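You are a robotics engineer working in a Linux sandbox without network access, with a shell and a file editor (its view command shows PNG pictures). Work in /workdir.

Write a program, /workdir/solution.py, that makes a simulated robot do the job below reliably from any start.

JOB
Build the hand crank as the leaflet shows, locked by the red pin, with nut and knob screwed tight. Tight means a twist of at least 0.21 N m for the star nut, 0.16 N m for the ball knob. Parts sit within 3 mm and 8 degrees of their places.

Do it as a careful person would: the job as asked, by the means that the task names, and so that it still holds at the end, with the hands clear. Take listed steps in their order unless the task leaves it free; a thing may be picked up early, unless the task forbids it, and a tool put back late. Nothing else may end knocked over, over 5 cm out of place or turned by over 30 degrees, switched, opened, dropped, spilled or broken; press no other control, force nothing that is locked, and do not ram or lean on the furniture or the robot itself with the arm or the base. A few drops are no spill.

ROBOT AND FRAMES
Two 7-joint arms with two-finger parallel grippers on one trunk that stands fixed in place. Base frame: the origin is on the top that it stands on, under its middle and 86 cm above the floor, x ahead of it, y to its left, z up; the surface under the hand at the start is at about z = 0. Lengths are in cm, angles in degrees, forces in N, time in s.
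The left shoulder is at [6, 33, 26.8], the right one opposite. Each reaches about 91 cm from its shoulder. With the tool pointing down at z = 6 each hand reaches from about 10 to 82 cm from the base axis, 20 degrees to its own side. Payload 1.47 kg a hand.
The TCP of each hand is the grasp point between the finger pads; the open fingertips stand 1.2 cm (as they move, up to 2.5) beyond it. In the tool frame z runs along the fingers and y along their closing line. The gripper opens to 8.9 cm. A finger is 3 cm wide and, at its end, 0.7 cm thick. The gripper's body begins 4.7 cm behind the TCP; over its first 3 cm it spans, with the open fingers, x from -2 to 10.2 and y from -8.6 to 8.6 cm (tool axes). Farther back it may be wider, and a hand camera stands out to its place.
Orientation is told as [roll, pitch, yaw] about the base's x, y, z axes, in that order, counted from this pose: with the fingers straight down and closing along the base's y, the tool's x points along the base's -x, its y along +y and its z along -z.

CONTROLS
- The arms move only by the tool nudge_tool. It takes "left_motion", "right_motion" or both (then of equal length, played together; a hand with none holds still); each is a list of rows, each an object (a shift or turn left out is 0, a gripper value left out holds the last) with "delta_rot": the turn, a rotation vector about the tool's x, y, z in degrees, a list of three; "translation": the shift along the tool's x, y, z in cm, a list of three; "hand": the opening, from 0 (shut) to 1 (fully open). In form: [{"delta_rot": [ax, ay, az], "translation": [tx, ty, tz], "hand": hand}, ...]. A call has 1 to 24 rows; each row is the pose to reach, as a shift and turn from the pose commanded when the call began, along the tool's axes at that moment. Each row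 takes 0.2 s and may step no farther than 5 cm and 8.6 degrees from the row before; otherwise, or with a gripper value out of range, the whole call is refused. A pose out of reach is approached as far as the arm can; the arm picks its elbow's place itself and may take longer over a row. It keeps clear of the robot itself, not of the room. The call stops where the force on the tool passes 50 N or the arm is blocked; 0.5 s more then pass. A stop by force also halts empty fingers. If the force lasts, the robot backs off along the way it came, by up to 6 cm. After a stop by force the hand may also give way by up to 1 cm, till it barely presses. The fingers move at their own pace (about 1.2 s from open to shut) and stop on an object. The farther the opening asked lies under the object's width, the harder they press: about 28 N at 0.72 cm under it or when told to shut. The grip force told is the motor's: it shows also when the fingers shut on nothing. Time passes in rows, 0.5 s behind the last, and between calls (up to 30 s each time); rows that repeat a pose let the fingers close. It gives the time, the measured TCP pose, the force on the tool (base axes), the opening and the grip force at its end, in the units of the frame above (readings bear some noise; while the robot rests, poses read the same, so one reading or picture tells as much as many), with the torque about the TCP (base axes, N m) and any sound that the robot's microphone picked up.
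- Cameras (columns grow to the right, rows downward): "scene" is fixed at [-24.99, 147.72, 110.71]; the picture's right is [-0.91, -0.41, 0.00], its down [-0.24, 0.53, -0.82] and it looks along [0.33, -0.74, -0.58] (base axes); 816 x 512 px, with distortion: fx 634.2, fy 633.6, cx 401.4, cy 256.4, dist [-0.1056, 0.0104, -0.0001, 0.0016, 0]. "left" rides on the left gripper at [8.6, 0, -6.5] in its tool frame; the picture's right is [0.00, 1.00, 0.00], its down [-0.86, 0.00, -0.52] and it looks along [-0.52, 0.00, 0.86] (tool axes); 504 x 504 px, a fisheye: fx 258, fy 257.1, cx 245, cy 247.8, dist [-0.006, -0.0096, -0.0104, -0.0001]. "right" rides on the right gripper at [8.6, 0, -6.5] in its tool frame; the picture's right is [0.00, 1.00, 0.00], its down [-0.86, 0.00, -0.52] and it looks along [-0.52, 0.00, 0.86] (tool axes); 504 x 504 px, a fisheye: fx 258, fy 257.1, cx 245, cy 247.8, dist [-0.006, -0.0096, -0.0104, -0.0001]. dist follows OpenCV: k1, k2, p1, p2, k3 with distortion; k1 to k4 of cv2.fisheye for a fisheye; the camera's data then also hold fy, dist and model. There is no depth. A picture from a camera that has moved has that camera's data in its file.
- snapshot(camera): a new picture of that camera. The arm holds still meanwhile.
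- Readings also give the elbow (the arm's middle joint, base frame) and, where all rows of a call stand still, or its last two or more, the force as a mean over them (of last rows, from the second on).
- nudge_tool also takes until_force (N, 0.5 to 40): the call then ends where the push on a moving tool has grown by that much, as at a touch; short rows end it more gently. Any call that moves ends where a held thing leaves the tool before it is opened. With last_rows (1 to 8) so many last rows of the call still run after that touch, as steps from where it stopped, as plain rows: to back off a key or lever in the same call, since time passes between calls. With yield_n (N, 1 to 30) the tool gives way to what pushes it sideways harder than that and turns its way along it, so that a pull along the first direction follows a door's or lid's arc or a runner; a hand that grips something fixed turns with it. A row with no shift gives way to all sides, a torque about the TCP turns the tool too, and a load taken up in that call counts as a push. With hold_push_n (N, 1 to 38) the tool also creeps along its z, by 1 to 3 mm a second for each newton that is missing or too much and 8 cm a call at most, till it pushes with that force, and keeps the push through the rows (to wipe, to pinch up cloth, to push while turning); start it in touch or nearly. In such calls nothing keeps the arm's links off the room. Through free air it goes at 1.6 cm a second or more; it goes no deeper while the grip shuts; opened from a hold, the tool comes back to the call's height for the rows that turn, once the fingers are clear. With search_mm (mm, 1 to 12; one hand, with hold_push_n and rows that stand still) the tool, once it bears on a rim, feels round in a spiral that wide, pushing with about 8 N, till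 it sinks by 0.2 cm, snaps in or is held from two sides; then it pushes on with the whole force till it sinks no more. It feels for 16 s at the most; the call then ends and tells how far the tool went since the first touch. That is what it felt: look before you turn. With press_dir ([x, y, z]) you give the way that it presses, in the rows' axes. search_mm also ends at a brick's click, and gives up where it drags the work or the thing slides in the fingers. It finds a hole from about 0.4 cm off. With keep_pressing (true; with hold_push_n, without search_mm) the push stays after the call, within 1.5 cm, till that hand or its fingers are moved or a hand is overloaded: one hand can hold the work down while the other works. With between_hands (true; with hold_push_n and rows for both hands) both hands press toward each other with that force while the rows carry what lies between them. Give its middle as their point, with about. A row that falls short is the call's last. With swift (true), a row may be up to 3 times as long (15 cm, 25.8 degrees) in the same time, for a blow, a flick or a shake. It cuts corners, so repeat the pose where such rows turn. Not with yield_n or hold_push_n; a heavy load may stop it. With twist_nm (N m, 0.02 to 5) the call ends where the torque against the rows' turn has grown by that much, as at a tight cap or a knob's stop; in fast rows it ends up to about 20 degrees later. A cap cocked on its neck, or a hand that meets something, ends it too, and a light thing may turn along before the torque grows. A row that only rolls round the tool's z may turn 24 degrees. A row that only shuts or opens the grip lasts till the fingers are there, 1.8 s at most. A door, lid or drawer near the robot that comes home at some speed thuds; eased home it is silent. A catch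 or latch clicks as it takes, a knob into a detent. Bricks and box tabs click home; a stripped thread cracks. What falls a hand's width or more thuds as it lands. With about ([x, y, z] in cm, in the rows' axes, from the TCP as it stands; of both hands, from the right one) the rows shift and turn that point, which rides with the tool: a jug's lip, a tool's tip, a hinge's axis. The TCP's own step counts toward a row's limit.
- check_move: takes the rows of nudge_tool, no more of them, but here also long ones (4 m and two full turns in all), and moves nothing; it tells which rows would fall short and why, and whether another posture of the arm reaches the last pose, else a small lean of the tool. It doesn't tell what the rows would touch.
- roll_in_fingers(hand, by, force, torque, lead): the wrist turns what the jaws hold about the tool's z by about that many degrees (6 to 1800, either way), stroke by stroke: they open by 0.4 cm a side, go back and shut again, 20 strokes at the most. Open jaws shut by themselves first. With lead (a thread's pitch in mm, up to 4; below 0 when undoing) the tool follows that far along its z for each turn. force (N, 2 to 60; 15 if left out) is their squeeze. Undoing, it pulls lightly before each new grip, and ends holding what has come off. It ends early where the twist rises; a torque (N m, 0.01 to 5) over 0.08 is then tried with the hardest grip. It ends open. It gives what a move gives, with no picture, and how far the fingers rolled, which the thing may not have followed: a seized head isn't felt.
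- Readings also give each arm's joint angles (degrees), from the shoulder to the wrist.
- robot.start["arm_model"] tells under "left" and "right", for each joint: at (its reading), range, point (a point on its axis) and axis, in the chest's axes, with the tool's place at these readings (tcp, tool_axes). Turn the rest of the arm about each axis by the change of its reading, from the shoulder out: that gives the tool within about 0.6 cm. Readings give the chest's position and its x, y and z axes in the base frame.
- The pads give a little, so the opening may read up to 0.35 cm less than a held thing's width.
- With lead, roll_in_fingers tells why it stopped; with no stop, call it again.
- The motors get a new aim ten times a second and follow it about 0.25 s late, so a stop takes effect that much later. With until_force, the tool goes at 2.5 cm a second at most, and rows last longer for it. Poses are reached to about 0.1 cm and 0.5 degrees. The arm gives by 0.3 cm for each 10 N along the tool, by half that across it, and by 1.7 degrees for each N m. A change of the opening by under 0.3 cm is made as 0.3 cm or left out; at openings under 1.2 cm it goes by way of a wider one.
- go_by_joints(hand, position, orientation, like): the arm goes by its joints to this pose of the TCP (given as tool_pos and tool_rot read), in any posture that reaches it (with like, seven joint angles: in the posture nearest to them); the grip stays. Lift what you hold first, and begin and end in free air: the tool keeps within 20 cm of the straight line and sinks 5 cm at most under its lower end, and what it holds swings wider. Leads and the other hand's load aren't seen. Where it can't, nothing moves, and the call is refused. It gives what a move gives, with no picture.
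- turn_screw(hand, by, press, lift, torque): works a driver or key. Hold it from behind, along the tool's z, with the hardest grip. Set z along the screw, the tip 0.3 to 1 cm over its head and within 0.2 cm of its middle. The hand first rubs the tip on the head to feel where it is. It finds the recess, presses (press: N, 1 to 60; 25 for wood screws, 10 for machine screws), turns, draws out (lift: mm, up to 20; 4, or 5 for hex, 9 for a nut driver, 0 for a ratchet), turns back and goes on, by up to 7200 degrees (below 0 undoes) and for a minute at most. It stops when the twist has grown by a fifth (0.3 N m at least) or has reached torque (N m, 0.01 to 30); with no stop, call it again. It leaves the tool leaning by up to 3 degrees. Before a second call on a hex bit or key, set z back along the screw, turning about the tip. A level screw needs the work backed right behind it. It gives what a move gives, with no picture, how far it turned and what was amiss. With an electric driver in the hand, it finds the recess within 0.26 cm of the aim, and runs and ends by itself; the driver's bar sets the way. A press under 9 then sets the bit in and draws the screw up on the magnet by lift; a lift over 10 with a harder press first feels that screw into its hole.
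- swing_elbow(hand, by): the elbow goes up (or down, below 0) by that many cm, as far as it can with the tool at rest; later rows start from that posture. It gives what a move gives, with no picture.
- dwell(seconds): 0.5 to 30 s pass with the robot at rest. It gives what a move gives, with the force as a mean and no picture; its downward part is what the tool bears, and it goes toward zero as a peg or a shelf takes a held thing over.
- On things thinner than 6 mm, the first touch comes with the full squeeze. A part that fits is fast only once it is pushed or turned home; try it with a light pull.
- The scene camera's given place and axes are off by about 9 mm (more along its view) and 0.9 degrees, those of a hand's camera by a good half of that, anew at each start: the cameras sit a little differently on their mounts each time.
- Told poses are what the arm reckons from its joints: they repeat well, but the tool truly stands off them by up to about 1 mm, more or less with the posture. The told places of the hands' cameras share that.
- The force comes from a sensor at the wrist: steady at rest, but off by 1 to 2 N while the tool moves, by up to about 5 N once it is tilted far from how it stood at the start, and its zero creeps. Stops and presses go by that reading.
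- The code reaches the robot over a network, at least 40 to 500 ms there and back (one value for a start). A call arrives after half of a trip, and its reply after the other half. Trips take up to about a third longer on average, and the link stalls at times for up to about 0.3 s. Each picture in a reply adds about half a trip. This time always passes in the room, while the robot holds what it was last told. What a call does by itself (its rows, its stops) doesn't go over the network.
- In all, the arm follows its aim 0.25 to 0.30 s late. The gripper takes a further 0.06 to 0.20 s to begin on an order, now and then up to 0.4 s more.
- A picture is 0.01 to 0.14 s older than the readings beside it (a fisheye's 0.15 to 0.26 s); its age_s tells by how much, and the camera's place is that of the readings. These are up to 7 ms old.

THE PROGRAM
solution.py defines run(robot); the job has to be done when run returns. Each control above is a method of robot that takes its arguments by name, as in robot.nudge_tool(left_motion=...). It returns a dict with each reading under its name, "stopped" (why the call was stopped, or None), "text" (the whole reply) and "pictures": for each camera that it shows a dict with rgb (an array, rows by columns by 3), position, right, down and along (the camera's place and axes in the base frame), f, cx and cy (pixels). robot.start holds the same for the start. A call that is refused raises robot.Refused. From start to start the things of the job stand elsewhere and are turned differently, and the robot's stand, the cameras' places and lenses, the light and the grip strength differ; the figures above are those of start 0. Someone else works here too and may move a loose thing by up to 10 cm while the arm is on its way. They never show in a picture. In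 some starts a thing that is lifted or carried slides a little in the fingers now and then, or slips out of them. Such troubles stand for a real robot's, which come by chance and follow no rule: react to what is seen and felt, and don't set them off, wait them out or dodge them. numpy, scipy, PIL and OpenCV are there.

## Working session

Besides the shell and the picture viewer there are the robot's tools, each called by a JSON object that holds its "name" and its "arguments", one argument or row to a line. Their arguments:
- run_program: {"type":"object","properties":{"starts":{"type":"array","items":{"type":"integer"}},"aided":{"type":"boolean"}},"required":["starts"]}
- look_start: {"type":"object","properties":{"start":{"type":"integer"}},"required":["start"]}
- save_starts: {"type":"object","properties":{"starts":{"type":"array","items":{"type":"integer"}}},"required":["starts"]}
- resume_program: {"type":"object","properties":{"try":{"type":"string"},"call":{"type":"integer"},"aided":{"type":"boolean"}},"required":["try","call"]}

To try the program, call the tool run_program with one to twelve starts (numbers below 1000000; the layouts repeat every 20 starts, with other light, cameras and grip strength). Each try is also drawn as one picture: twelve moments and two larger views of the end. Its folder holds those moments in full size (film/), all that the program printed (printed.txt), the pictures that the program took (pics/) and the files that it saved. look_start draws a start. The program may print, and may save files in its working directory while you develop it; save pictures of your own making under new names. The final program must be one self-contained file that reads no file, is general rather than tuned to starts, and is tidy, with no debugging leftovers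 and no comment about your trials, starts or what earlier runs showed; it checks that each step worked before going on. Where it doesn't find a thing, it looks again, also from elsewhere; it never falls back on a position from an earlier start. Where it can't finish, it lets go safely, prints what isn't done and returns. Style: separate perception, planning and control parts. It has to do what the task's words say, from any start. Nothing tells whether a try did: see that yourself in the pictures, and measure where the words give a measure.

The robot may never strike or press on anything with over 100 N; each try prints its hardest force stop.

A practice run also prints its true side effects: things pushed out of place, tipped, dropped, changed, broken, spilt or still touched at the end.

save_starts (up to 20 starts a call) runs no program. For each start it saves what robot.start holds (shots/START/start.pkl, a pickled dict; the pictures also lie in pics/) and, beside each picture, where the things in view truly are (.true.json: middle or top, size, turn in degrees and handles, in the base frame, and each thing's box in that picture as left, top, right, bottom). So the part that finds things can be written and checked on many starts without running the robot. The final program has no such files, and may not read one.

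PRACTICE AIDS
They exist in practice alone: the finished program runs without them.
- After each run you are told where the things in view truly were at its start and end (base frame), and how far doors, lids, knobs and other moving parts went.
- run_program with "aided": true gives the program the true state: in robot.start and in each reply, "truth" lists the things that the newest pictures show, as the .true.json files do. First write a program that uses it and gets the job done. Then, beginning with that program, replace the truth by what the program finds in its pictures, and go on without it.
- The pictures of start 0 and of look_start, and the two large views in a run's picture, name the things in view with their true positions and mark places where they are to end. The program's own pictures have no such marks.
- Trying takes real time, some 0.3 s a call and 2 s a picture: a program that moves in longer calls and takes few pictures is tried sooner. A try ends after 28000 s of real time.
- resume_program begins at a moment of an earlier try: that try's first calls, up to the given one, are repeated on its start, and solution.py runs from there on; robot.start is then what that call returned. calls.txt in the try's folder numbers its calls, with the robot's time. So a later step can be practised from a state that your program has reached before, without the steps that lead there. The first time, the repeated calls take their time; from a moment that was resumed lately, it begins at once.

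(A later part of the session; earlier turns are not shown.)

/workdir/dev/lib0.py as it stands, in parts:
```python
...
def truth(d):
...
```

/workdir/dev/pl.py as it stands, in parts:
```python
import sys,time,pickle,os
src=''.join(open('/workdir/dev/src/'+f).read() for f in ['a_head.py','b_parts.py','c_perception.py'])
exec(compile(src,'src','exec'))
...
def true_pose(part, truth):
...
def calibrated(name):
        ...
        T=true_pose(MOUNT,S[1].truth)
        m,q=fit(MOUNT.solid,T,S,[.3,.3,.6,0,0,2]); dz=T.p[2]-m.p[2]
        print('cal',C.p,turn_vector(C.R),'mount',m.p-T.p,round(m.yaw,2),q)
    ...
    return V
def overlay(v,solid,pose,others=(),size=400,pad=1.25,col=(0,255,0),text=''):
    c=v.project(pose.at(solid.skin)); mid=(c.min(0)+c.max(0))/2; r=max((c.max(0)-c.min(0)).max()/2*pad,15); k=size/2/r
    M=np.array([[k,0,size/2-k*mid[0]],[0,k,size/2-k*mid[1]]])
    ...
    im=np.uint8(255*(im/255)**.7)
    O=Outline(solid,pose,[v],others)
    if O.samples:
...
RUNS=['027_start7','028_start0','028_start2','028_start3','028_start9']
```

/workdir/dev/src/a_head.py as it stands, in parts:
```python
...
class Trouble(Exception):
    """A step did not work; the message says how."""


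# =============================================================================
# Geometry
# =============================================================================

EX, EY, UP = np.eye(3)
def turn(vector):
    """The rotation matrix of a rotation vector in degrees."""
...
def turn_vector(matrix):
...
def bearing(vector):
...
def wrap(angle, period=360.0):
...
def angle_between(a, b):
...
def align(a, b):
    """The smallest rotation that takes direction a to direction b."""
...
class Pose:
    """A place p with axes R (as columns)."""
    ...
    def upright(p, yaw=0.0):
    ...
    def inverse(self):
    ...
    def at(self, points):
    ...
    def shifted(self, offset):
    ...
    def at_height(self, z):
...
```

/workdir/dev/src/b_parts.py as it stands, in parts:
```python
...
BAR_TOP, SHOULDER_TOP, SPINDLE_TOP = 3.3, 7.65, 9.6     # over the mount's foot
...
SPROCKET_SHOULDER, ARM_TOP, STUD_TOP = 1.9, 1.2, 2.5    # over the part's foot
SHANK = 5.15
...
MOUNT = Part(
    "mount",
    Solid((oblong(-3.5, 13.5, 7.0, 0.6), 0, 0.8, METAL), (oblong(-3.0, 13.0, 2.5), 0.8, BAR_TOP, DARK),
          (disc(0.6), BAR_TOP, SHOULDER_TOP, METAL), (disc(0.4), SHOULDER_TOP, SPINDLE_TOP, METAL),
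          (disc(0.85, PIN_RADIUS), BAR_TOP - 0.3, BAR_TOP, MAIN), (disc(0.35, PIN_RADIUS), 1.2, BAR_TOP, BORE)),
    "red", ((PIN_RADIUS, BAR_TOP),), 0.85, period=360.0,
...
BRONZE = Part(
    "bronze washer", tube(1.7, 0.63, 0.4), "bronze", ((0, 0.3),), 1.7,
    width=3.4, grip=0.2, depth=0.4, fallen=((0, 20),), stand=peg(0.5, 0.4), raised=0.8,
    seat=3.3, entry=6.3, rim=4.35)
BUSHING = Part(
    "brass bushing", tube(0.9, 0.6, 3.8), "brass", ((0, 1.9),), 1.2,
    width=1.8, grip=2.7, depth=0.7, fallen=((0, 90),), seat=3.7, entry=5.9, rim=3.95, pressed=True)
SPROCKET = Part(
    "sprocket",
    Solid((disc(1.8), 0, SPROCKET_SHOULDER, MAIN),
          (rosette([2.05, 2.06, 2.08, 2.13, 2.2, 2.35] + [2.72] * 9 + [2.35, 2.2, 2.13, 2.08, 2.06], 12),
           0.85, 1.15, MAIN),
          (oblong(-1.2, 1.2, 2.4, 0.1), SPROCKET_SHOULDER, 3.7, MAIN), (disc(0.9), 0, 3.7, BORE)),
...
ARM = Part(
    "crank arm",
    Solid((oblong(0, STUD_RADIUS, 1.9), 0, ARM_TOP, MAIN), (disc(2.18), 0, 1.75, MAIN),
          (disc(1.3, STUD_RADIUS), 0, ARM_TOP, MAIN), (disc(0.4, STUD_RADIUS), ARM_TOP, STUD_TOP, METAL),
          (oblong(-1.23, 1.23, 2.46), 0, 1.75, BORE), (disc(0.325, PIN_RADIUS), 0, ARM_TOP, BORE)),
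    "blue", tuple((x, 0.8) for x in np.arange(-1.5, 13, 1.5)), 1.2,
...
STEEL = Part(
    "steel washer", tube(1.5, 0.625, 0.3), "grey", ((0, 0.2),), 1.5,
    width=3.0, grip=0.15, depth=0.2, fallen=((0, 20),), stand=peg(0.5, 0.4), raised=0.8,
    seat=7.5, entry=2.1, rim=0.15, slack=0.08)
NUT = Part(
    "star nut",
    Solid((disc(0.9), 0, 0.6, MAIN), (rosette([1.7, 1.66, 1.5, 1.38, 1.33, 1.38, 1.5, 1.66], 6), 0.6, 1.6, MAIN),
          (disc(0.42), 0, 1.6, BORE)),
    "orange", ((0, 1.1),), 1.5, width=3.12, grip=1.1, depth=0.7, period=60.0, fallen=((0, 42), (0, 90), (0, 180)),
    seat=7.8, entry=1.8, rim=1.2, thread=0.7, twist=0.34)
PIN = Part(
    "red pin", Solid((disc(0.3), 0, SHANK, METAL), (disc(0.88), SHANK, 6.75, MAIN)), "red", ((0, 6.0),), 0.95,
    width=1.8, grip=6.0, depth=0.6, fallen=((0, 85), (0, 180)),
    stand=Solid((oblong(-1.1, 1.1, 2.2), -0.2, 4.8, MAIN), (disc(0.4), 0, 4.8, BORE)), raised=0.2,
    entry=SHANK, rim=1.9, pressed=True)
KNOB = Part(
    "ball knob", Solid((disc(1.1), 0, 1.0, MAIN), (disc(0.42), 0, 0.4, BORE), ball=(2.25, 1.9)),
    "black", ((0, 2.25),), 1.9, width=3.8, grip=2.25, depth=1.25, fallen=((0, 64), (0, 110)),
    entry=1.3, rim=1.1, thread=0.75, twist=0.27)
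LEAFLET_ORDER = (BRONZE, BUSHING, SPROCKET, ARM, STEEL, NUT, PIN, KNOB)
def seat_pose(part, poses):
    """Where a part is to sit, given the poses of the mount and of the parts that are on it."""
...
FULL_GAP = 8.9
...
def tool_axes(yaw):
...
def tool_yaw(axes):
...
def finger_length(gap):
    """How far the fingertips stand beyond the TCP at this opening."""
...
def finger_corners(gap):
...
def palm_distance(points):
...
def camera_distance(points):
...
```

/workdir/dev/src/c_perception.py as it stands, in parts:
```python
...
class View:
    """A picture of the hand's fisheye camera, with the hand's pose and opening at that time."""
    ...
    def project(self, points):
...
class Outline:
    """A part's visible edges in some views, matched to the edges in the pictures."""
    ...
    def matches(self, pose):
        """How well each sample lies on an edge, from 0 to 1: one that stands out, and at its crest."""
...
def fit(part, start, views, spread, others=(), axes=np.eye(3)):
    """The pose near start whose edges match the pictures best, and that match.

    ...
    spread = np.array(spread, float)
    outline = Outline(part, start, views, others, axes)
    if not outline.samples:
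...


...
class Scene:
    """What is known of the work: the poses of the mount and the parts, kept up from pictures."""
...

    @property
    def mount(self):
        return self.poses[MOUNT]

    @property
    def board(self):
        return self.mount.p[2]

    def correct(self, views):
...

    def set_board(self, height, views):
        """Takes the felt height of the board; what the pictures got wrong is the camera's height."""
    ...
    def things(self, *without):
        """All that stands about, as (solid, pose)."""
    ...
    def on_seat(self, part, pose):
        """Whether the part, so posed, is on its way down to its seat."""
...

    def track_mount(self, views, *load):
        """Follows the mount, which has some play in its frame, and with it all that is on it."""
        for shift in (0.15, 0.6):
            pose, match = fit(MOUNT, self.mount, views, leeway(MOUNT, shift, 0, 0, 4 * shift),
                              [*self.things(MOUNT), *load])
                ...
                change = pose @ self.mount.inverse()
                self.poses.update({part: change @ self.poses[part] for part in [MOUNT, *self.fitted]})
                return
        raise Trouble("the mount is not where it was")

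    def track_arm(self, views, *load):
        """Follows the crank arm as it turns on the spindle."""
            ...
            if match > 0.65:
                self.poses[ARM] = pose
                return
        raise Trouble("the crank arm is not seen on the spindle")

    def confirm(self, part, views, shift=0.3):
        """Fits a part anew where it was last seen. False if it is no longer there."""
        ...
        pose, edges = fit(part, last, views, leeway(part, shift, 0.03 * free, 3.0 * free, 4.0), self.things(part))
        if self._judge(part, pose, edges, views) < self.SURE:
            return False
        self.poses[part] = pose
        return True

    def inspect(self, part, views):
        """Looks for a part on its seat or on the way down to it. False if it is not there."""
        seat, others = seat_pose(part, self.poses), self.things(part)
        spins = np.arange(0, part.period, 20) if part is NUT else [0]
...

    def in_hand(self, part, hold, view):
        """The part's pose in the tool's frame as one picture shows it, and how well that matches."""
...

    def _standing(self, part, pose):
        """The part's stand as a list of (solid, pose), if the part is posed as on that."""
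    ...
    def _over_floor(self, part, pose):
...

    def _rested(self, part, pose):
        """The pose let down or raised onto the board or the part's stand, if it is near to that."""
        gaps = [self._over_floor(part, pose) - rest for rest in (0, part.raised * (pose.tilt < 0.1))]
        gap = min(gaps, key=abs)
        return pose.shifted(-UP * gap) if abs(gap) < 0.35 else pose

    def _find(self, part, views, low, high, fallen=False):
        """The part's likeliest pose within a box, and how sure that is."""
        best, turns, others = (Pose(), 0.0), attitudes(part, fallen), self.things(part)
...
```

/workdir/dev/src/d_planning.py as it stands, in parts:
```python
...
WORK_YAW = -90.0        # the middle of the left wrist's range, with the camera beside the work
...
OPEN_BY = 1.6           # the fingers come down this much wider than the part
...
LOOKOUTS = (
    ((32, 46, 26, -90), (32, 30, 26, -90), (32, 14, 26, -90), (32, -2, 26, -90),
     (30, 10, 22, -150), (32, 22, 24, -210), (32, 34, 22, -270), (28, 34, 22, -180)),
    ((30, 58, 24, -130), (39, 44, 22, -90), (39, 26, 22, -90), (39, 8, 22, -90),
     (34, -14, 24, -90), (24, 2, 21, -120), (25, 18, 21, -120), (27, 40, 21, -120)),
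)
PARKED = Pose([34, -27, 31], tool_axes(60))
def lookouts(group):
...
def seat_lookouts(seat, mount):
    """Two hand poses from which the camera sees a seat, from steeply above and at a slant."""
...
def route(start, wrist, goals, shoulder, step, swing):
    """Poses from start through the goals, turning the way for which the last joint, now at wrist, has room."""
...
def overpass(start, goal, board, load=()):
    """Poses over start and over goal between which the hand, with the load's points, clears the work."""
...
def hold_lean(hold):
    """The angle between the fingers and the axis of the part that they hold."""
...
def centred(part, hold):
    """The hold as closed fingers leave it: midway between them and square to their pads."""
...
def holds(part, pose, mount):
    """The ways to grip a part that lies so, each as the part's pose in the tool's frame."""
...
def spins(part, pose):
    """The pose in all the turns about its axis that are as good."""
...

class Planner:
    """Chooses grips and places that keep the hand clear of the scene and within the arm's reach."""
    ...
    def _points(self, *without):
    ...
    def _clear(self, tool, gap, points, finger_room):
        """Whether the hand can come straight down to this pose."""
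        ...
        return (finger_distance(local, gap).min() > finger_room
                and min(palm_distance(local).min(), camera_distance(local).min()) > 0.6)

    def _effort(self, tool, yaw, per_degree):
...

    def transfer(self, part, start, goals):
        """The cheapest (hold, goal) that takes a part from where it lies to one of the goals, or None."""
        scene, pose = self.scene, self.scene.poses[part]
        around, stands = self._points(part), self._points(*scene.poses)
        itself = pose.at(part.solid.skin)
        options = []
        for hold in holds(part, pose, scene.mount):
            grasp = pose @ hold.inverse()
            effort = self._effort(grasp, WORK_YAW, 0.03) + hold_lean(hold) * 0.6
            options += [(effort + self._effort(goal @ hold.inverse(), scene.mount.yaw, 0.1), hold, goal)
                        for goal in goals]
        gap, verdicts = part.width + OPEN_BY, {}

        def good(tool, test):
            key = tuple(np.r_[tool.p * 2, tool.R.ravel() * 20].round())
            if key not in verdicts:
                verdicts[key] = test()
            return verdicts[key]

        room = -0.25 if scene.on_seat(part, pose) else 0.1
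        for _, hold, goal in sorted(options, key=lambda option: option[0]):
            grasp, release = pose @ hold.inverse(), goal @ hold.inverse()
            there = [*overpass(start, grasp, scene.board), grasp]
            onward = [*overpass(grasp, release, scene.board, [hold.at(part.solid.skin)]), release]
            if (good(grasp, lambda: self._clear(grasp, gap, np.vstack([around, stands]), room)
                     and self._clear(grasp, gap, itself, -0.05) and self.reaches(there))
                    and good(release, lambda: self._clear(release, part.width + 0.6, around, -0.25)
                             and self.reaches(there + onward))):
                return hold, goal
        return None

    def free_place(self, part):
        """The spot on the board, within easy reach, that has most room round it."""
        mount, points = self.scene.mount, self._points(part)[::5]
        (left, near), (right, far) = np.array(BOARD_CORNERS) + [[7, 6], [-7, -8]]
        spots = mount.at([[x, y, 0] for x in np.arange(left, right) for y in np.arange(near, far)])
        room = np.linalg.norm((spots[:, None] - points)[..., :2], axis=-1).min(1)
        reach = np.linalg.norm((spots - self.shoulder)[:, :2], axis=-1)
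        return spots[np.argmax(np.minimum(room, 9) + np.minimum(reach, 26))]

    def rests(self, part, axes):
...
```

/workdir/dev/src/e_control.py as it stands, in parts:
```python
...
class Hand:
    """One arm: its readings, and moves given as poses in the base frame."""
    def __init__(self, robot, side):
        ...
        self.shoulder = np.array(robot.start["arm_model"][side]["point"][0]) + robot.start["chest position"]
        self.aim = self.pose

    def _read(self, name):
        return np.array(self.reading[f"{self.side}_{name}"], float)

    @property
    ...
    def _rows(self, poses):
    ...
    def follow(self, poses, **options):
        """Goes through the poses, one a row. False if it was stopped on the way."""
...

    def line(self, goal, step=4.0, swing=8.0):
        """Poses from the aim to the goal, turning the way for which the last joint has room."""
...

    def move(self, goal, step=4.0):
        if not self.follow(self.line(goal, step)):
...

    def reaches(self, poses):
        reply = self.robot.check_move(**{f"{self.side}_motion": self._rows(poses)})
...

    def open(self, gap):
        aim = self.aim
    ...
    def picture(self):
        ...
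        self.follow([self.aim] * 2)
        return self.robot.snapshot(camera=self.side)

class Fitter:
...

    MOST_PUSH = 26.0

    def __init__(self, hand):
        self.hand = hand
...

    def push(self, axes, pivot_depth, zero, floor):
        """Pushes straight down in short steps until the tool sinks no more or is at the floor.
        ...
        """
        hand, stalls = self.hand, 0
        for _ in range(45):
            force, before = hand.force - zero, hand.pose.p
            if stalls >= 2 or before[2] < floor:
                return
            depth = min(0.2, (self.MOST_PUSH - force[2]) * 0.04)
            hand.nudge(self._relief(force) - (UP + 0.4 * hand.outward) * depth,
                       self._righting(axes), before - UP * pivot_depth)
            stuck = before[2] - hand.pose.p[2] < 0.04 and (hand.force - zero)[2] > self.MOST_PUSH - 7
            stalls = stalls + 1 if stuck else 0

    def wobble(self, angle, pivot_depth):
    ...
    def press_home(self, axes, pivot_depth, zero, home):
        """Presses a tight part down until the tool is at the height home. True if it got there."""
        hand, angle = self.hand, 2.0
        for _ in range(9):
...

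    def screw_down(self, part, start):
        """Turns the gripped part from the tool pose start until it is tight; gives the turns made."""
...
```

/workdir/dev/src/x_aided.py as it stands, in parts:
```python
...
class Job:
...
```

```bash
cd /workdir/dev; python - <<'E'
s=open('src/c_perception.py').read()
s=s.replace('''                self.poses.update({part: change @ self.poses[part] for part in [MOUNT, *self.fitted]})
                return
        raise Trouble("the mount is not where it was")
''','''                self.poses.update({part: change @ self.poses[part] for part in [MOUNT, *self.fitted]})
                return True
        return False
''')
s=s.replace('''                self.poses[ARM] = pose
                return
        raise Trouble("the crank arm is not seen on the spindle")
''','''                self.poses[ARM] = pose
                return True
        return False
''')
s=s.replace('''        if self._judge(part, pose, edges, views) < self.SURE:
            return False
        self.poses[part] = pose
        return True

    def locate(''','''        if self._judge(part, pose, edges, views) < self.SURE:
            return False
        if part is not ARM and angle_between(pose.axis, seat.axis) < 6:
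            pose = Pose(pose.p, align(pose.axis, seat.axis) @ pose.R)
        self.poses[part] = pose
        return True

    def locate(''')
a=s.index('    def in_hand('); b=s.index('    def _standing(')
s=s[:a]+'''    def in_hand(self, part, hold, view, slid=False):
        """The part's pose in the tool's frame as one picture shows it, and how well that matches."""
        spread, others = [0.3, 0.08, 0.3, 1.0, 5.0, 3.0 if part.period else 0.0], self.things(part)
        changes = [(0, 0, 0)] + [(0.6, 0, 0), (-0.6, 0, 0), (0, 0.6, 0), (0, 0, 14), (0, 0, -14)] * slid
        fits = [fit(part, view.tool @ hold.turned(EY * swing, hold.at(UP * part.grip)).shifted([x, 0, z]),
                    [view], spread, others, view.tool.R) for x, z, swing in changes]
        pose, match = max(fits, key=lambda found: found[1] + 0.06 * (found is fits[0]))
        return view.tool.inverse() @ pose, match

'''+s[b:]
s=s.replace('''    def track_mount(''','''    def at_home(self, part):
        """Whether the part was last seen sitting in its place."""
        seat, pose = seat_pose(part, self.poses), self.poses[part]
        offset = seat.inverse().at(pose.p)
        return (np.hypot(*offset[:2]) < (0.13 if part is STEEL else 0.25) and abs(offset[2]) < 0.25
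                and angle_between(pose.axis, seat.axis) < 7)

    def track_mount(''')
open('src/c_perception.py','w').write(s)

s=open('src/d_planning.py').read()
a=s.index('    def transfer('); b=s.index('    def free_place(')
s=s[:a]+'''    def transfer(self, part, start, goals):
        """The cheapest way to take a part from where it lies to one of the goals, or None."""
        scene, gap = self.scene, part.width + OPEN_BY
        around, lying = self._points(part), scene.poses[part]
        room = -0.25 if scene.on_seat(part, lying) else 0.1
        options, verdicts = [], {}
        for pose in both_ends(part, lying):
            for hold in holds(part, pose, scene.mount):
                effort = self._effort(pose @ hold.inverse(), WORK_YAW, 0.03) + hold_lean(hold) * 0.6
                options += [(effort + self._effort(goal @ hold.inverse(), scene.mount.yaw, 0.1),
                             Transfer(pose, hold, goal)) for goal in goals]

        def good(test, tool, *details):
            key = (test, *np.r_[tool.p * 2, tool.R.ravel() * 20].round())
            if key not in verdicts:
                verdicts[key] = test(tool, *details)
            return verdicts[key]

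        def way_in(grasp):
            return [*overpass(start, grasp, scene.board), grasp]

        def can_grip(grasp):
            return (self._clear(grasp, gap, around, room) and self._clear(grasp, gap, lying.at(part.solid.skin), -0.05)
                    and self.reaches(way_in(grasp)))

        def can_place(release, grasp, hold):
            onward = [*overpass(grasp, release, scene.board, [hold.at(part.solid.skin)]), release]
            return self._clear(release, part.width + 0.6, around, -0.25) and self.reaches(way_in(grasp) + onward)

        for _, plan in sorted(options, key=lambda option: option[0]):
            grasp = plan.origin @ plan.hold.inverse()
            if good(can_grip, grasp) and good(can_place, plan.goal @ plan.hold.inverse(), grasp, plan.hold):
                return plan
        return None

    def to_seat(self, part, start):
        """A transfer to the part's seat; one that is on its way down there already keeps its turn."""
        seat, pose = seat_pose(part, self.scene.poses), self.scene.poses[part]
        if self.scene.on_seat(part, pose):
            return self.transfer(part, start, [seat @ Pose.upright([0, 0, 0], (seat.inverse() @ pose).yaw)])
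        return self.transfer(part, start, spins(part, seat))

    def to_better_rest(self, part, start):
        """A transfer that leaves the part on a free spot, as upright as can be."""
        pose = self.scene.poses[part]
        rests = [Pose(R=turn(EY * pitch) @ turn(EX * roll)) for roll, pitch in [(0, 0)] * (part is not PIN) + [*part.fallen]]
        for rest in sorted((rest for rest in rests if rest.tilt < pose.tilt - 25), key=lambda rest: rest.tilt) + [pose]:
            plan = self.transfer(part, start, self.rests(part, rest.R))
            if plan:
                return plan
        return None

'''+s[b:]
s=s.replace('''class Planner:''','''def both_ends(part, pose):
    """The poses by which a part may be told: a lying bushing is the same from either end."""
    if part is BUSHING and pose.tilt > 60:
        return [pose, pose.turned(pose.R[:, 0] * 180, pose.at(part.solid.centre))]
    return [pose]


@dataclass
class Transfer:
    origin: Pose        # where the part lies
    hold: Pose          # its pose in the tool's frame
    goal: Pose          # where it is to go


class Planner:''')
s=s.replace("min(palm_distance(local).min(), camera_distance(local).min()) > 0.6","palm_distance(local).min() > 0.3 and camera_distance(local).min() > 0.6")
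open('src/d_planning.py','w').write(s)

s=open('src/a_head.py').read()
s=s.replace('''    """A step did not work; the message says how."""
''','''    """A step did not work; the message says how."""


class Slipped(Trouble):
    """The held part left the fingers."""
''')
open('src/a_head.py','w').write(s)

s=open('src/e_control.py').read()
s=s.replace('''    @property
    def outward(self):''','''    @property
    def wrist(self):
        return float(self._read("joint angles")[6])

    @property
    def outward(self):''')
s=s.replace('''        self.aim = self.pose
        return self.reading
''','''        self.aim = self.pose
        if "left the tool" in (self.reading["stopped"] or ""):
            raise Slipped("it slipped out of the fingers")
        return self.reading
''')
a=s.index('    def line('); b=s.index('    def move(')
s=s[:a]+'''    def line(self, goal, step):
        return route(self.aim, self.wrist, [goal], self.shoulder, step, 8.0)

'''+s[b:]
a=s.index('    def reaches('); b=s.index('    def open(')
s=s[:a]+'''    def reaches(self, goals):
        """Whether the arm could go through these poses."""
        rows = self._rows(route(self.aim, self.wrist, goals, self.shoulder, 100.0, 60.0))
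        try:
            return "short" not in self.robot.check_move(**{f"{self.side}_motion": rows})["text"]
        except self.robot.Refused:
            return False

'''+s[b:]
s=s.replace("return self.robot.snapshot(camera=self.side)",'return self.robot.snapshot(camera=self.side)["pictures"][self.side]')
s=s.replace('''    MOST_PUSH = 26.0

''','')
s=s.replace("def push(self, axes, pivot_depth, zero, floor):","def push(self, axes, pivot_depth, zero, floor, most):").replace("self.MOST_PUSH","most")
a=s.index('        hand, angle = self.hand, 2.0'); b=s.index('    def screw_down')
s=s[:a]+'''        hand, stalls = self.hand, 0
        for _ in range(16):
            before = hand.pose.p[2]
            self.push(axes, pivot_depth, zero, home - 0.6, 26.0 + 4 * stalls)
            stalls = 0 if hand.pose.p[2] < before - 0.2 else stalls + 1
            if hand.pose.p[2] < home + 0.2 or stalls > 3:
                break
            self.wobble(3.0 + 0.6 * stalls, pivot_depth)
        self.unload(axes, pivot_depth, zero)

'''+s[b:]
s=s.replace('height home. True if it got there."""','height home, or sinks no more."""')
s=''.join(l for l in s.splitlines(True) if not l.strip().startswith('log('))
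open('src/e_control.py','w').write(s)
E
cat > src/f_builder.py <<'E'


@dataclass
class Load:
    """A part in the fingers."""
    part: Part
    origin: Pose        # where it was picked up
    hold: Pose          # its pose in the tool's frame
    seen: Pose          # that pose as one picture alone shows it; a change in this tells of a slide


class Builder:
    """Fits the parts one after another, and checks each before it goes on."""

    ATTEMPTS = 10
    STRAIGHT = 2.5      # a part is pressed or screwed only in fingers that lean less than this from its axis

    def __init__(self, robot):
        self.robot, self.hand = robot, Hand(robot, "left")
        self.fitter = Fitter(self.hand)
        self.scene = self.planner = self.load = None
        self.dropped = set()

    # Looking

    def look(self):
        view = View(self.hand.picture(), self.hand.pose, self.hand.gap)
        if self.scene:
            self.scene.correct([view])
        return view

    def look_from(self, poses):
        self.rise()
        self.hand.open(FULL_GAP)
        views = []
        for pose in poses:
            self.hand.move(pose)
            views.append(self.look())
        return views

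    def survey(self):
        """Clears the view, calibrates the camera, and finds the mount and the parts."""
        Hand(self.robot, "right").move(PARKED)
        self.hand.move(lookouts(LOOKOUTS[0])[0].at_height(28))
        views = self.look_from(lookouts(LOOKOUTS[0]))
        try:
            self.scene = Scene(views)
        except Trouble:
            views += self.look_from(lookouts(LOOKOUTS[1]))
            self.scene = Scene(views)
        self.planner = Planner(self.scene, self.hand.shoulder, self.hand.reaches)
        self.scene.set_board(self.feel_board(), views)
        for part in LEAFLET_ORDER:
            self.scene.locate(part, views)

    def feel_board(self):
        """The board's height, from a touch on the mount's bar."""
        hand, mount = self.hand, self.scene.mount
        hand.open(1.0)
        spot = Pose(mount.at([9.8, 0, BAR_TOP + finger_length(1.0)]), tool_axes(mount.yaw))
        self.travel(spot.shifted(UP * 1.4))
        if not hand.feel(spot.shifted(-UP * 1.4), 0.06, 2.0):
            raise Trouble("the mount was not felt where it was seen")
        return hand.pose.p[2] - finger_length(hand.gap) - BAR_TOP

    def inspect(self, part):
        """Looks at a part's seat. True if the part is on it, or on the way down to it."""
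        scene = self.scene
        views = self.look_from(seat_lookouts(seat_pose(part, scene.poses), scene.mount))
        if not scene.track_mount(views):
            raise Trouble("the mount is not where it was")
        if ARM in scene.fitted and not scene.track_arm(views):
            raise Trouble("the crank arm is not seen on the spindle")
        return scene.inspect(part, views)

    def search(self, part):
        """Looks for a part at its seat, then all round; other parts that have moved are found anew too."""
        scene = self.scene
        if part in self.dropped and self.inspect(part):
            return
        for group in LOOKOUTS:
            views = self.look_from(lookouts(group))
            scene.track_mount(views)
            for other in LEAFLET_ORDER[LEAFLET_ORDER.index(part) + 1:]:
                if other not in scene.fitted and not (other in scene.poses and scene.confirm(other, views)):
                    scene.locate(other, views)
            if scene.locate(part, views, part in self.dropped):
                return
        raise Trouble("it is nowhere to be seen")

    # Moving parts about

    def rise(self):
        if self.scene:
            self.hand.move(overpass(self.hand.aim, self.hand.aim, self.scene.board, self.load_points())[0], 1.5)

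    def load_points(self):
        return [self.load.hold.at(self.load.part.solid.skin)] if self.load else []

    def travel(self, goal):
        """Goes up, over the work, and carefully down to the goal."""
        hand = self.hand
        up, over = overpass(hand.aim, goal, self.scene.board, self.load_points())
        hand.move(up, 1.5)
        hand.move(over, 2.5)
        if over.p[2] > goal.p[2] + 0.01 and hand.feel(goal, 1.0, 6.0):
            raise Trouble("something is in the hand's way")
        hand.settle(goal)

    def pick(self, part, plan):
        """Grips a part as planned, after a last look at it from close by."""
        hand, scene, gap = self.hand, self.scene, part.width + OPEN_BY
        scene.poses[part], grasp = plan.origin, plan.origin @ plan.hold.inverse()
        lift = plan.origin.at(part.solid.skin)[:, 2].max() + 1.0 - grasp.at(finger_corners(gap))[:, 2].min()
        hand.open(gap)
        self.travel(grasp.shifted(UP * lift))
        if not scene.on_seat(part, plan.origin) and not scene.confirm(part, [self.look()]):
            raise Trouble("it is no longer where it was")
        grasp = scene.poses[part] @ plan.hold.inverse()
        hand.settle(grasp.shifted(UP * lift))
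        if hand.feel(grasp, 0.25, 4.0):
            if hand.pose.p[2] > grasp.p[2] + 0.3:
                raise Trouble("the fingers met something beside it")
            grasp = grasp.at_height(hand.pose.p[2] + 0.1)
        hand.settle(grasp)
        hand.shut()
        if abs(hand.gap - part.width) > 0.4:
            hand.open(gap)
            raise Trouble("the fingers missed it")
        view = self.look()
        scene.poses[part] = view.tool @ centred(part, view.tool.inverse() @ scene.poses[part])
        scene.confirm(part, [view], 0.2)
        origin = scene.poses.pop(part)
        hold = centred(part, view.tool.inverse() @ origin)
        self.load = Load(part, origin, hold, scene.in_hand(part, hold, view)[0])
        self.dropped.add(part)

    def check_hold(self, view):
        """Follows a slide of the part in the fingers."""
        load = self.load
        if abs(self.hand.gap - load.part.width) > 0.6:
            raise Slipped("it is no longer in the fingers")
        seen, match = self.scene.in_hand(load.part, load.seen, view, slid=True)
        if match < 0.5:
            raise Trouble("it is not seen in the fingers as it should be")
        if np.linalg.norm(seen.p - load.seen.p) > 0.13 or angle_between(seen.axis, load.seen.axis) > 3.5:
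            load.hold, load.seen = centred(load.part, seen @ load.seen.inverse() @ load.hold), seen

    def release(self):
        part, hold, self.load = self.load.part, self.load.hold, None
        self.scene.poses[part] = self.hand.pose @ hold
        self.hand.open(part.width + 1.2)
        self.rise()

    def put_down(self, goal):
        tool = goal @ self.load.hold.inverse()
        self.travel(tool.shifted(UP * (2.0 + SHANK * (self.load.part is PIN))))
        self.hand.feel(tool.shifted(-UP * 0.8), 0.2)
        self.release()

    def free_hand(self):
        """Leaves a held part on its way down to its seat, or else where it came from, and draws back."""
        hand, load = self.hand, self.load
        if load and self.scene.on_seat(load.part, hand.pose @ load.hold):
            self.release()
        elif load:
            try:
                self.put_down(load.origin)
            except Slipped:
                self.load = None
            except Trouble:
                hand.feel(hand.aim.at_height(self.scene.board), 0.5)
                self.release()
        self.rise()

    # Fitting

    def aim(self, spin):
        """Brings the held part over its seat, as a picture shows both; gives the part's goal."""
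        scene, load = self.scene, self.load

        def over(height):
            return seat_pose(load.part, scene.poses) @ spin @ Pose(UP * (load.part.entry + height)) @ load.hold.inverse()

        self.travel(over(1.6))
        view = self.look()
        self.check_hold(view)
        held = (load.part.solid, view.tool @ load.hold)
        scene.track_mount([view], held)
        if load.part in (PIN, KNOB):
            scene.track_arm([view], held)
        self.hand.settle(over(1.6))
        self.hand.settle(over(0.5))
        return seat_pose(load.part, scene.poses) @ spin

    def height_over(self, goal):
        return ((self.hand.pose @ self.load.hold).p - goal.p) @ goal.axis

    def lower(self, goal):
        """Feels the held part down towards its goal, and round any rim on the way. True once it is on."""
        hand, part, hold = self.hand, self.load.part, self.load.hold
        for searches in range(4):
            hand.feel(hand.aim.shifted(-goal.axis * (max(self.height_over(goal) - part.thread, 0) + 0.5)), 0.12)
            height = self.height_over(goal)
            fingers_bear = part is STEEL and hold_lean(hold) > 8 and height < 1.0
            if height < max(part.thread + part.slack, part.rim - 0.15) or fingers_bear or searches == 3:
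                break
            self.fitter.find_hole(hold, goal)
        return self.height_over(goal) < part.entry - 0.25

    def press(self, goal, zero):
        """Presses the held part home; the sprocket with the fingertips on its shoulder."""
        hand, load = self.hand, self.load
        if load.part is SPROCKET:
            hand.open(SPROCKET.width + 0.5)
            hand.settle(Pose(hand.pose.p, (goal @ load.hold.inverse()).R))
            zero = hand.force
            hand.feel(hand.aim.shifted(-UP * (self.height_over(goal) + 0.8)), 0.08, 2.0)
            hand.shut()
            load.hold = Pose([0, 0, finger_length(SPROCKET.width) + SPROCKET_SHOULDER], load.hold.R)
        tool = goal @ load.hold.inverse()
        self.fitter.press_home(tool.R, 3.0, zero, tool.p[2])

    def screw(self, goal):
        """Screws the held part down. True if it then holds its torque."""
        part = self.load.part
        self.fitter.screw_down(part, self.hand.pose)
        return self.fitter.tighten(part) > 0.9 * part.twist

    def attempt(self, part):
        """One go at a part from where it is. True if it then sits in its place, and tight if it is screwed."""
        hand, scene = self.hand, self.scene
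        if part not in scene.poses:
            self.search(part)
        begun = scene.on_seat(part, scene.poses[part])
        if begun and scene.at_home(part) and not part.twist:
            return True
        plan = self.planner.to_seat(part, hand.aim)
        if not plan:
            self.rearrange(part)
            return False
        spin = seat_pose(part, scene.poses).inverse() @ plan.goal
        self.pick(part, plan)
        goal = plan.goal
        if begun and not (part.pressed or part.twist):
            hand.settle(goal.shifted(UP * (self.height_over(goal) + 0.4)) @ self.load.hold.inverse())
        for tries in range(3):
            if tries or not begun:
                goal = self.aim(spin)
            zero = hand.force
            if self.lower(goal):
                break
        else:
            raise Trouble("it does not go on")
        straight, tight = hold_lean(self.load.hold) < self.STRAIGHT, not part.twist
        if straight and part.pressed and part.slack < self.height_over(goal) < part.rim:
            self.press(goal, zero)
        if straight and part.twist:
            tight = self.screw(goal)
        self.release()
        if not self.inspect(part):
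            raise Trouble("it is not seen on its seat")
        return tight and scene.at_home(part)

    def rearrange(self, part):
        """Sets a part down so that it is easier to take to its seat."""
        plan = self.planner.to_better_rest(part, self.hand.aim)
        if not plan:
            raise Trouble("it can't be gripped where it lies")
        self.pick(part, plan)
        self.put_down(plan.goal)
        del self.scene.poses[part]

    def install(self, part):
        for _ in range(self.ATTEMPTS):
            try:
                if self.attempt(part):
                    return
            except Trouble as trouble:
                print(f"{part.name}: {trouble}")
                if isinstance(trouble, Slipped):
                    self.load = None
                self.free_hand()
                self.scene.poses.pop(part, None)
        raise Trouble(f"the {part.name} could not be fitted")

    def align_arm(self):
        """Centres the crank arm over the red hole by closing the fingers on its bar. True if it had to."""
        hand, scene = self.hand, self.scene
        for tries in range(16):
            off = wrap(scene.poses[ARM].yaw - scene.mount.yaw)
            if abs(off) < (0.8 if tries < 2 else 1.6):
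                return tries > 0
            step = np.clip(off, -12, 12)
            bar = scene.poses[ARM].turned(UP * -step)
            hand.open(4.0 + 0.36 * abs(step))
            self.travel(Pose(bar.at([9.3, 0, 0.2 + finger_length(1.9)]), tool_axes(bar.yaw)))
            hand.open(1.8)
            hand.open(4.0)
            self.inspect(ARM)
        raise Trouble("the crank arm could not be turned over the red hole")

    def build(self):
        self.survey()
        for part in LEAFLET_ORDER:
            turned = part in (STEEL, PIN) and self.align_arm()
            self.install(part)
            self.scene.fitted.append(part)
            if part is PIN and turned:
                self.install(NUT)
        if not (self.inspect(PIN) and self.scene.at_home(PIN)):
            self.install(PIN)

    def finish(self):
        """Lets go, takes the hand away, and tells what is left undone."""
        try:
            if self.scene:
                self.free_hand()
                self.look_from(lookouts(LOOKOUTS[0])[1:2])
        except (Trouble, self.robot.Refused) as trouble:
            print(f"The hand could not be taken away: {trouble}")
        undone = [part.name for part in LEAFLET_ORDER if not (self.scene and part in self.scene.fitted)]
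        print("Not fitted: " + ", ".join(undone) if undone else "The crank is built, locked and screwed tight.")


def run(robot):
    builder = Builder(robot)
    try:
        builder.build()
    except (Trouble, robot.Refused) as trouble:
        print(f"Stopped: {trouble}")
    finally:
        builder.finish()
E
cat > src/x_debug.py <<'E'


import pickle, time, traceback, sys
LOG = []
np.set_printoptions(precision=2, suppress=True, linewidth=170)
TRUE = {BRONZE: 'bronze thrust', BUSHING: 'brass bushing', SPROCKET: 'chain sprocket', ARM: 'crank arm', STEEL: 'steel top', NUT: 'star nut', PIN: 'lock pin', KNOB: 'ball knob', MOUNT: 'crank mount'}
CENTRE = {BRONZE: [0, 0, .2], BUSHING: [0, 0, 1.9], SPROCKET: [0, 0, 1.85], ARM: [5.8, 0, 1.25], STEEL: [0, 0, .15], NUT: [0, 0, .8], PIN: [0, 0, 3.4], KNOB: [0, 0, 2.07], MOUNT: [5, 0, 4.8]}
class D: b = None; truth = {}; f = open('dbg.txt', 'w')
def log(*a):
    print('%4d' % D.b.hand.reading['clock'], *a, file=D.f, flush=True)
def show(part, pose):
    if pose is None: return None
    s = '%s t%.1f y%.1f' % (pose.at(CENTRE[part]), pose.tilt, pose.yaw if pose.tilt < 15 else bearing(pose.axis))
    t = D.truth.get(part)
    return s + (' TRUE d%s t%s y%s' % (pose.at(CENTRE[part]) - t['centre'], t['tilt'], t['yaw']) if t else '')
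def after(cls, name, fn):
    old = getattr(cls, name)
    def new(self, *a, **k):
        t = time.process_time(); r = old(self, *a, **k); t = time.process_time() - t
        m = fn(self, r, *a)
        if m: log(name, *m, '(%.0fs)' % t if t > 3 else '')
        return r
    setattr(cls, name, new)
def _picture(self):
    self.follow([self.aim] * 2)
    r = self.robot.snapshot(camera=self.side); p = r['pictures'][self.side]
    D.truth = {part: t for part in TRUE for t in r.get('truth', []) if TRUE[part] in t['name']}
    f = sys._getframe(2); tag = f.f_code.co_name + '/' + f.f_back.f_code.co_name
    sc = D.b.scene
    LOG.append(dict(tag=tag, cam={k: v for k, v in p.items() if k != 'rgb'}, tool=(self.pose.p, self.pose.R), gap=self.gap, truth=r.get('truth', []), clock=self.reading['clock'],
                    part=getattr(D, 'part', None), scene=sc and dict(mounting=(sc.mounting.p, sc.mounting.R), poses={q.name: (P.p, P.R) for q, P in sc.poses.items()}, fitted=[q.name for q in sc.fitted], stands=[([q.name for q in TRUE if q.stand is s][0], P.p, P.R) for s, P in sc.stands]),
                    load=D.b.load and dict(hold=(D.b.load.hold.p, D.b.load.hold.R), seen=(D.b.load.seen.p, D.b.load.seen.R))))
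    return p
Hand.picture = _picture
_judge = Scene._judge
def judge(self, part, pose, edges, views):
    D.sure = _judge(self, part, pose, edges, views); D.edges = edges; return D.sure
Scene._judge = judge
after(Scene, '_find', lambda s, r, part, *a: (part.name, a[3:], '%.2f' % r[1], show(part, r[0])))
after(Scene, 'confirm', lambda s, r, part, v, *a: len(v) == 1 and (part.name, r, '%.2f/%.2f' % (D.sure, D.edges), show(part, s.poses[part])))
after(Scene, 'inspect', lambda s, r, part, *a: (part.name, r, '%.2f/%.2f' % (D.sure, D.edges), r and (seat_pose(part, s.poses).inverse().at(s.poses[part].p), show(part, s.poses[part]))))
after(Scene, 'track_mount', lambda s, r, *a: (not r or D.truth) and (r, show(MOUNT, s.mount)))
after(Scene, 'track_arm', lambda s, r, *a: (r, show(ARM, s.poses[ARM])))
after(Scene, 'in_hand', lambda s, r, part, hold, *a: ('%.2f' % r[1], r[0].p - hold.p, turn_vector(r[0].R @ hold.R.T).round(1)))
after(Builder, 'feel_board', lambda s, r: ('%.2f seen %.2f' % (r, s.scene.board),))
after(Builder, 'check_hold', lambda s, r, v: (show(s.load.part, v.tool @ s.load.hold), s.hand.gap))
after(Builder, 'lower', lambda s, r, goal: (r, '%.2f' % s.height_over(goal), goal.inverse().at((s.hand.pose @ s.load.hold).p)[:2], s.hand.force))
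after(Builder, 'press', lambda s, r, goal, z: ('%.2f' % s.height_over(goal),))
after(Builder, 'align_arm', lambda s, r: r and (r,))
after(Fitter, 'find_hole', lambda s, r, hold, goal: (goal.inverse().at((s.hand.pose @ hold).p),))
after(Fitter, 'push', lambda s, r, *a: (s.hand.pose.p, s.hand.force, 'home %.2f' % (a[3] + .6)))
after(Fitter, 'screw_down', lambda s, r, *a: ('%.2f' % r, s.hand.reading['stopped']))
after(Fitter, 'tighten', lambda s, r, *a: ('%.2f' % r, s.hand.gap))
def _plan(s, r, part, *a):
    n, D.checks = D.checks, 0
    if not r: return (part.name, None, n)
    g, t = r.origin @ r.hold.inverse(), r.goal @ r.hold.inverse()
    return (part.name, 'lean %.0f grasp %s y%.0f l%.0f release y%.0f l%.0f checks %d' % (hold_lean(r.hold), g.p, tool_yaw(g.R), 180 - g.tilt, tool_yaw(t.R), 180 - t.tilt, n))
after(Planner, 'transfer', _plan)
D.checks = 0
after(Hand, 'reaches', lambda s, r, g: setattr(D, 'checks', D.checks + 1))
_attempt = Builder.attempt
def attempt(self, part):
    D.part = part.name; log('=====', part.name, 'pic', len(LOG))
    try: return _attempt(self, part)
    except Trouble as e:
        log('TROUBLE', e, self.hand.pose.p, self.hand.gap, self.hand.reading['text'][:160] if 'short' in str(e) else ''); raise
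Builder.attempt = attempt
_init = Builder.__init__
def init(self, robot): _init(self, robot); D.b = self
Builder.__init__ = init
_run = run
def run(robot):
    try: _run(robot)
    except Exception: print(traceback.format_exc()[-900:])
    finally: pickle.dump(LOG, open('log.pkl', 'wb'))
E
cat > mk.sh <<'E'
#!/bin/bash
cd /workdir/dev/src; cat a_head.py b_parts.py c_perception.py d_planning.py e_control.py f_builder.py "$@" > /workdir/solution.py; python -m py_compile /workdir/solution.py
E
chmod +x mk.sh; ./mk.sh x_debug.py
python - <<'E'
s=open('/workdir/dev/pl.py').read()
s=s.replace("['a_head.py','b_parts.py','c_perception.py']","['a_head.py','b_parts.py','c_perception.py','d_planning.py']")
s=s.replace("fit(MOUNT.solid,","fit(MOUNT,").replace("def overlay(v,solid,pose","def overlay(v,part,pose").replace("    c=v.project(pose.at(solid.skin))","    c=v.project(pose.at(part.solid.skin))").replace("Outline(solid,","Outline(part,")
open('/workdir/dev/pl.py','w').write(s)
E
cat > t7.py <<'E'
from pl import *
for r in RUNS:
    S=views(r)[:8]; t=time.time(); sc=Scene(S); z=sc.board; sc.set_board(3.3,S); print(r,'z',round(z,2),'%.1f'%(time.time()-t))
    pl=Planner(sc,np.array([6,33,26.8]),lambda g:True)
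    for p in LEAFLET_ORDER:
        T=[x for x in (true_pose(p,v.truth) for v in S) if x is not None][0]
        t=time.time(); ok=sc.locate(p,S); P=sc.poses.get(p)
        print(' ',p.name,ok,P and ((P.p-T.p).round(2),round(P.tilt,1),round(wrap(P.yaw-T.yaw,p.period),1) if p.period else 0),'%.1f'%(time.time()-t))
    if r in (RUNS[0],RUNS[-1]):
      for p in LEAFLET_ORDER:
        t=time.time(); q=pl.to_seat(p,Pose([32,30,26],tool_axes(-90)))
        if q:
            g,u=q.origin@q.hold.inverse(),q.goal@q.hold.inverse()
            print('  plan',p.name,'lean %.0f grasp %s y%.0f release %s y%.0f'%(hold_lean(q.hold),g.p,tool_yaw(g.R),u.p,tool_yaw(u.R)),'%.1f'%(time.time()-t))
        else: print('  NO PLAN',p.name)
        sc.poses[p]=seat_pose(p,sc.poses)
E
python t7.py
```

```text
027_start7 z 3.01 6.8
  bronze washer True (array([-0.02, -0.03, -0.02]), 0.0, 0) 0.7
  brass bushing True (array([ 0.02, -0.04, -0.02]), 0.0, 0) 0.5
  sprocket True (array([ 0.03, -0.04,  0.03]), 0.0, 0.0) 2.3
  crank arm True (array([ 0.01, -0.03,  0.03]), 0.0, 0.0) 2.5
  steel washer True (array([-0.02, -0.04,  0.03]), 0.0, 0) 0.6
  star nut True (array([-0.  , -0.06, -0.02]), 0.0, -0.0) 1.3
  red pin True (array([ 0.02, -0.01, -0.02]), 0.0, 0) 0.5
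  ball knob True (array([-0.06, -0.1 ,  0.03]), 0.0, 0) 0.7
  plan bronze washer lean 7 grasp [21.78 38.23  6.41] y-90 release [31.33 26.2   8.94] y-90 0.2
  plan brass bushing lean 0 grasp [25.32 45.46  7.78] y-90 release [31.33 25.94 11.5 ] y-90 0.2
  plan sprocket lean 0 grasp [33.33 38.96  7.87] y-90 release [31.33 25.94 11.59] y-90 0.0
  plan crank arm lean 0 grasp [36.81  7.97  5.77] y-90 release [31.33 25.94 11.39] y-90 0.1
  plan steel washer lean 7 grasp [20.85 29.68  6.56] y-75 release [31.33 25.65 13.28] y-90 0.2
  plan star nut lean 0 grasp [21.3  11.94  6.14] y-90 release [31.33 25.94 13.96] y-90 0.1
  plan red pin lean 0 grasp [26.32 -3.51 11.38] y-90 release [31.32 19.44 12.85] y-90 0.2
  plan ball knob lean 0 grasp [23.24  3.9   6.69] y-90 release [31.32 13.44 13.51] y-90 0.2
028_start0 z 3.38 5.9
  bronze washer True (array([-0.16, -0.03, -0.02]), 0.0, 0) 0.7
  brass bushing True (array([-0.14, -0.02, -0.02]), 0.0, 0) 0.6
  sprocket True (array([-0.13, -0.03,  0.03]), 0.0, -0.1) 2.6
  crank arm True (array([-0.09, -0.02,  0.03]), 0.0, 0.2) 3.0
  steel washer True (array([-0.13, -0.02,  0.03]), 0.0, 0) 0.6
  star nut True (array([-0.13, -0.02, -0.02]), 0.0, -0.0) 1.4
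  red pin True (array([-0.12, -0.07, -0.22]), 0.0, 0) 0.5
  ball knob True (array([-0.19, -0.05,  0.03]), 0.0, 0) 0.7
028_start2 z 3.92 6.5
  bronze washer True (array([-0.01,  0.11, -0.02]), 0.0, 0) 0.7
  brass bushing True (array([-0.03,  0.11, -0.02]), 0.0, 0) 0.6
  sprocket True (array([-0.02,  0.15,  0.03]), 0.0, 0.1) 2.5
  crank arm True (array([0.08, 0.21, 0.03]), 0.0, 0.3) 2.9
  steel washer True (array([0.02, 0.14, 0.03]), 0.0, 0) 0.6
  star nut True (array([ 0.07,  0.13, -0.02]), 0.0, 0.4) 1.4
  red pin True (array([ 0.12,  0.14, -0.22]), 0.0, 0) 0.6
  ball knob True (array([0.06, 0.15, 0.03]), 0.0, 0) 0.8
028_start3 z 2.52 7.2
  bronze washer True (array([ 0.  ,  0.08, -0.02]), 0.0, 0) 0.7
  brass bushing True (array([ 0.04,  0.07, -0.02]), 0.0, 0) 0.6
  sprocket True (array([0.03, 0.07, 0.03]), 0.0, 0.1) 2.4
  crank arm True (array([0.06, 0.09, 0.03]), 0.0, 0.2) 2.6
  steel washer True (array([0.01, 0.07, 0.03]), 0.0, 0) 0.5
  star nut True (array([ 0.03,  0.06, -0.02]), 0.0, -0.4) 1.4
  red pin True (array([ 0.07,  0.06, -0.02]), 0.0, 0) 0.5
  ball knob True (array([0.01, 0.  , 0.03]), 0.0, 0) 0.7
028_start9 z 3.77 6.3
  bronze washer True (array([ 0.04, -0.03, -0.02]), 0.0, 0) 0.7
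  brass bushing True (array([ 0.08, -0.05, -0.02]), 0.0, 0) 0.6
  sprocket True (array([ 0.07, -0.06,  0.03]), 0.0, 0.1) 2.4
  crank arm True (array([ 0.05, -0.06,  0.03]), 0.0, 0.0) 2.6
  steel washer True (array([ 0.04, -0.04,  0.03]), 0.0, 0) 0.6
  star nut True (array([ 0.01, -0.06, -0.02]), 0.0, 0.3) 1.4
  red pin True (array([ 0.04, -0.07, -0.02]), 0.0, 0) 0.5
  ball knob True (array([-0.03, -0.1 ,  0.03]), 0.0, 0) 0.7
  plan bronze washer lean 0 grasp [21.84 42.97  6.32] y-90 release [31.36 30.95  8.84] y-90 0.2
  plan brass bushing lean 0 grasp [25.38 50.45  7.78] y-90 release [31.36 30.95 11.5 ] y-90 0.2
  plan sprocket lean 0 grasp [33.37 43.94  7.87] y-90 release [31.36 30.95 11.59] y-90 0.0
  plan crank arm lean 0 grasp [36.85 12.94  5.77] y-90 release [31.36 30.95 11.39] y-90 0.1
  plan steel washer lean 7 grasp [20.98 35.21  6.56] y-120 release [31.36 31.24 13.28] y-90 0.2
  plan star nut lean 0 grasp [21.31 16.94  6.14] y-90 release [31.36 30.95 13.96] y-90 0.1
  plan red pin lean 0 grasp [26.34  1.43 11.38] y-90 release [31.35 24.45 12.85] y-90 0.3
  plan ball knob lean 0 grasp [23.27  8.9   6.69] y-90 release [31.35 18.45 13.51] y-90 0.2
```

```bash
cd /workdir/dev; python - <<'E'
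s=open('src/c_perception.py').read()
a=s.index('    def _rested('); b=s.index('    def _find(')
s=s[:a]+'''    def _rested(self, part, pose):
        """The pose let down or raised onto the part's stand or the floor, if it is near to that."""
        if self._standing(part, pose):
            return pose.at_height(self.board + part.raised)
        gap = self._over_floor(part, pose)
        return pose.shifted(-UP * gap) if abs(gap) < 0.35 else pose

'''+s[b:]
open('src/c_perception.py','w').write(s)
E
./mk.sh x_debug.py
```

```text
(no output)
```

{"name": "run_program", "arguments": {
  "starts": [9],
  "aided": true
}}

```text
start 9: the program ran to its end; ended at 747 s after 606 calls; force stops 0; side effects: none; picture: runs/030_start9/film.png
truly, at the start (base frame, cm): bronze thrust washer middle [21.8, 43.0, 4.3], turned -90.0 degrees; brass bushing middle [25.3, 50.5, 5.2], turned -90.0 degrees; chain sprocket middle [33.3, 44.0, 5.1], turned -90.0 degrees; crank arm middle [36.8, 7.2, 4.5], turned -90.0 degrees; steel top washer middle [20.8, 35.0, 4.2], turned -90.0 degrees; lock pin middle [26.3, 1.5, 6.9], turned -90.0 degrees; star nut middle [21.3, 17.0, 4.1], turned -90.0 degrees; ball knob middle [23.3, 9.0, 5.3], turned -90.0 degrees; nut middle [53.4, 46.8, 37.6], turned 102.0 degrees; wing nut middle [53.4, 37.0, 38.1], turned 102.0 degrees; bottom third sixteen-drawer parts cabinet drawer middle [56.3, 45.2, 38.9], slid to 0.0 (shut 0.0, open 12.5); bottom second sixteen-drawer parts cabinet drawer middle [56.3, 54.9, 38.9], slid to 0.0 (shut 0.0, open 12.5); bottom right sixteen-drawer parts cabinet drawer middle [56.3, 35.5, 38.9], slid to 0.0 (shut 0.0, open 12.5); crank leaflet middle [53.0, 23.0, 13.0], turned -90.0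 degrees; crank mount middle [31.3, 26.0, 8.1], turned -90.0 degrees; crank parts board middle [29.3, 26.0, 4.3], turned -90.0 degrees
truly, at the end (base frame, cm): chain sprocket middle [31.2, 31.0, 8.9], turned -90.0 degrees; crank arm middle [31.2, 25.2, 9.9], turned -90.0 degrees; steel top washer middle [31.3, 31.0, 11.0], turned -60.0 degrees; lock pin middle [26.3, 1.5, 6.9], turned -90.0 degrees; star nut middle [21.3, 17.0, 4.1], turned -90.0 degrees; ball knob middle [23.3, 9.0, 5.3], turned -90.0 degrees; crank mount middle [31.2, 26.0, 8.1], turned -90.0 degrees; crank parts board middle [29.3, 26.0, 4.3], turned -90.0 degrees; wing nut middle [53.4, 37.0, 38.1], turned 102.0 degrees; crank leaflet middle [53.0, 23.0, 13.0], turned -90.0 degrees; bottom right sixteen-drawer parts cabinet drawer middle [56.3, 35.5, 38.9], slid to 0.0 (shut 0.0, open 12.5); nail middle [51.0, -20.0, 8.1], slid to 0.0 (shut 0.0, open 3.6); nut middle [53.4, 46.8, 37.6], turned 102.0 degrees; corded drill middle [34.1, -45.1, 3.1], turned 180.0 degrees; bottom third sixteen-drawer parts cabinet drawer middle [56.3, 45.2, 38.9], slid to 0.0 (shut 0.0, open 12.5); burred steel strip middle [36.0, -20.0, 0.3], turned 86.0 degrees
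truly, parts that move: bottom third sixteen-drawer parts cabinet drawer slides from 0 (shut) to 125 (open) mm: 0 at the start, 0 to 0 on the way, 0 at the end; bottom second sixteen-drawer parts cabinet drawer slides from 0 (shut) to 125 (open) mm: 0 at the start, 0 to 0 on the way, 0 at the end; bottom right sixteen-drawer parts cabinet drawer slides from 0 (shut) to 125 (open) mm: 0 at the start, 0 to 0 on the way, 0 at the end; nail slides from 0 (shut) to 36 (open) mm: 0 at the start, 0 to 0 on the way, 0 at the end; drill chuck turns from 0 (shut) to 360 (open) degrees: 0 at the start, 0 to 0 on the way, 0 at the end
steel washer: the fingers missed it
steel washer: the fingers missed it
steel washer: the fingers missed it
steel washer: the fingers missed it
steel washer: the fingers missed it
steel washer: the fingers missed it
steel washer: the fingers missed it
steel washer: the fingers missed it
steel washer: the fingers missed it
Stopped: the steel washer could not be fitted
Not fitted: steel washer, star nut, red pin, ball knob
```

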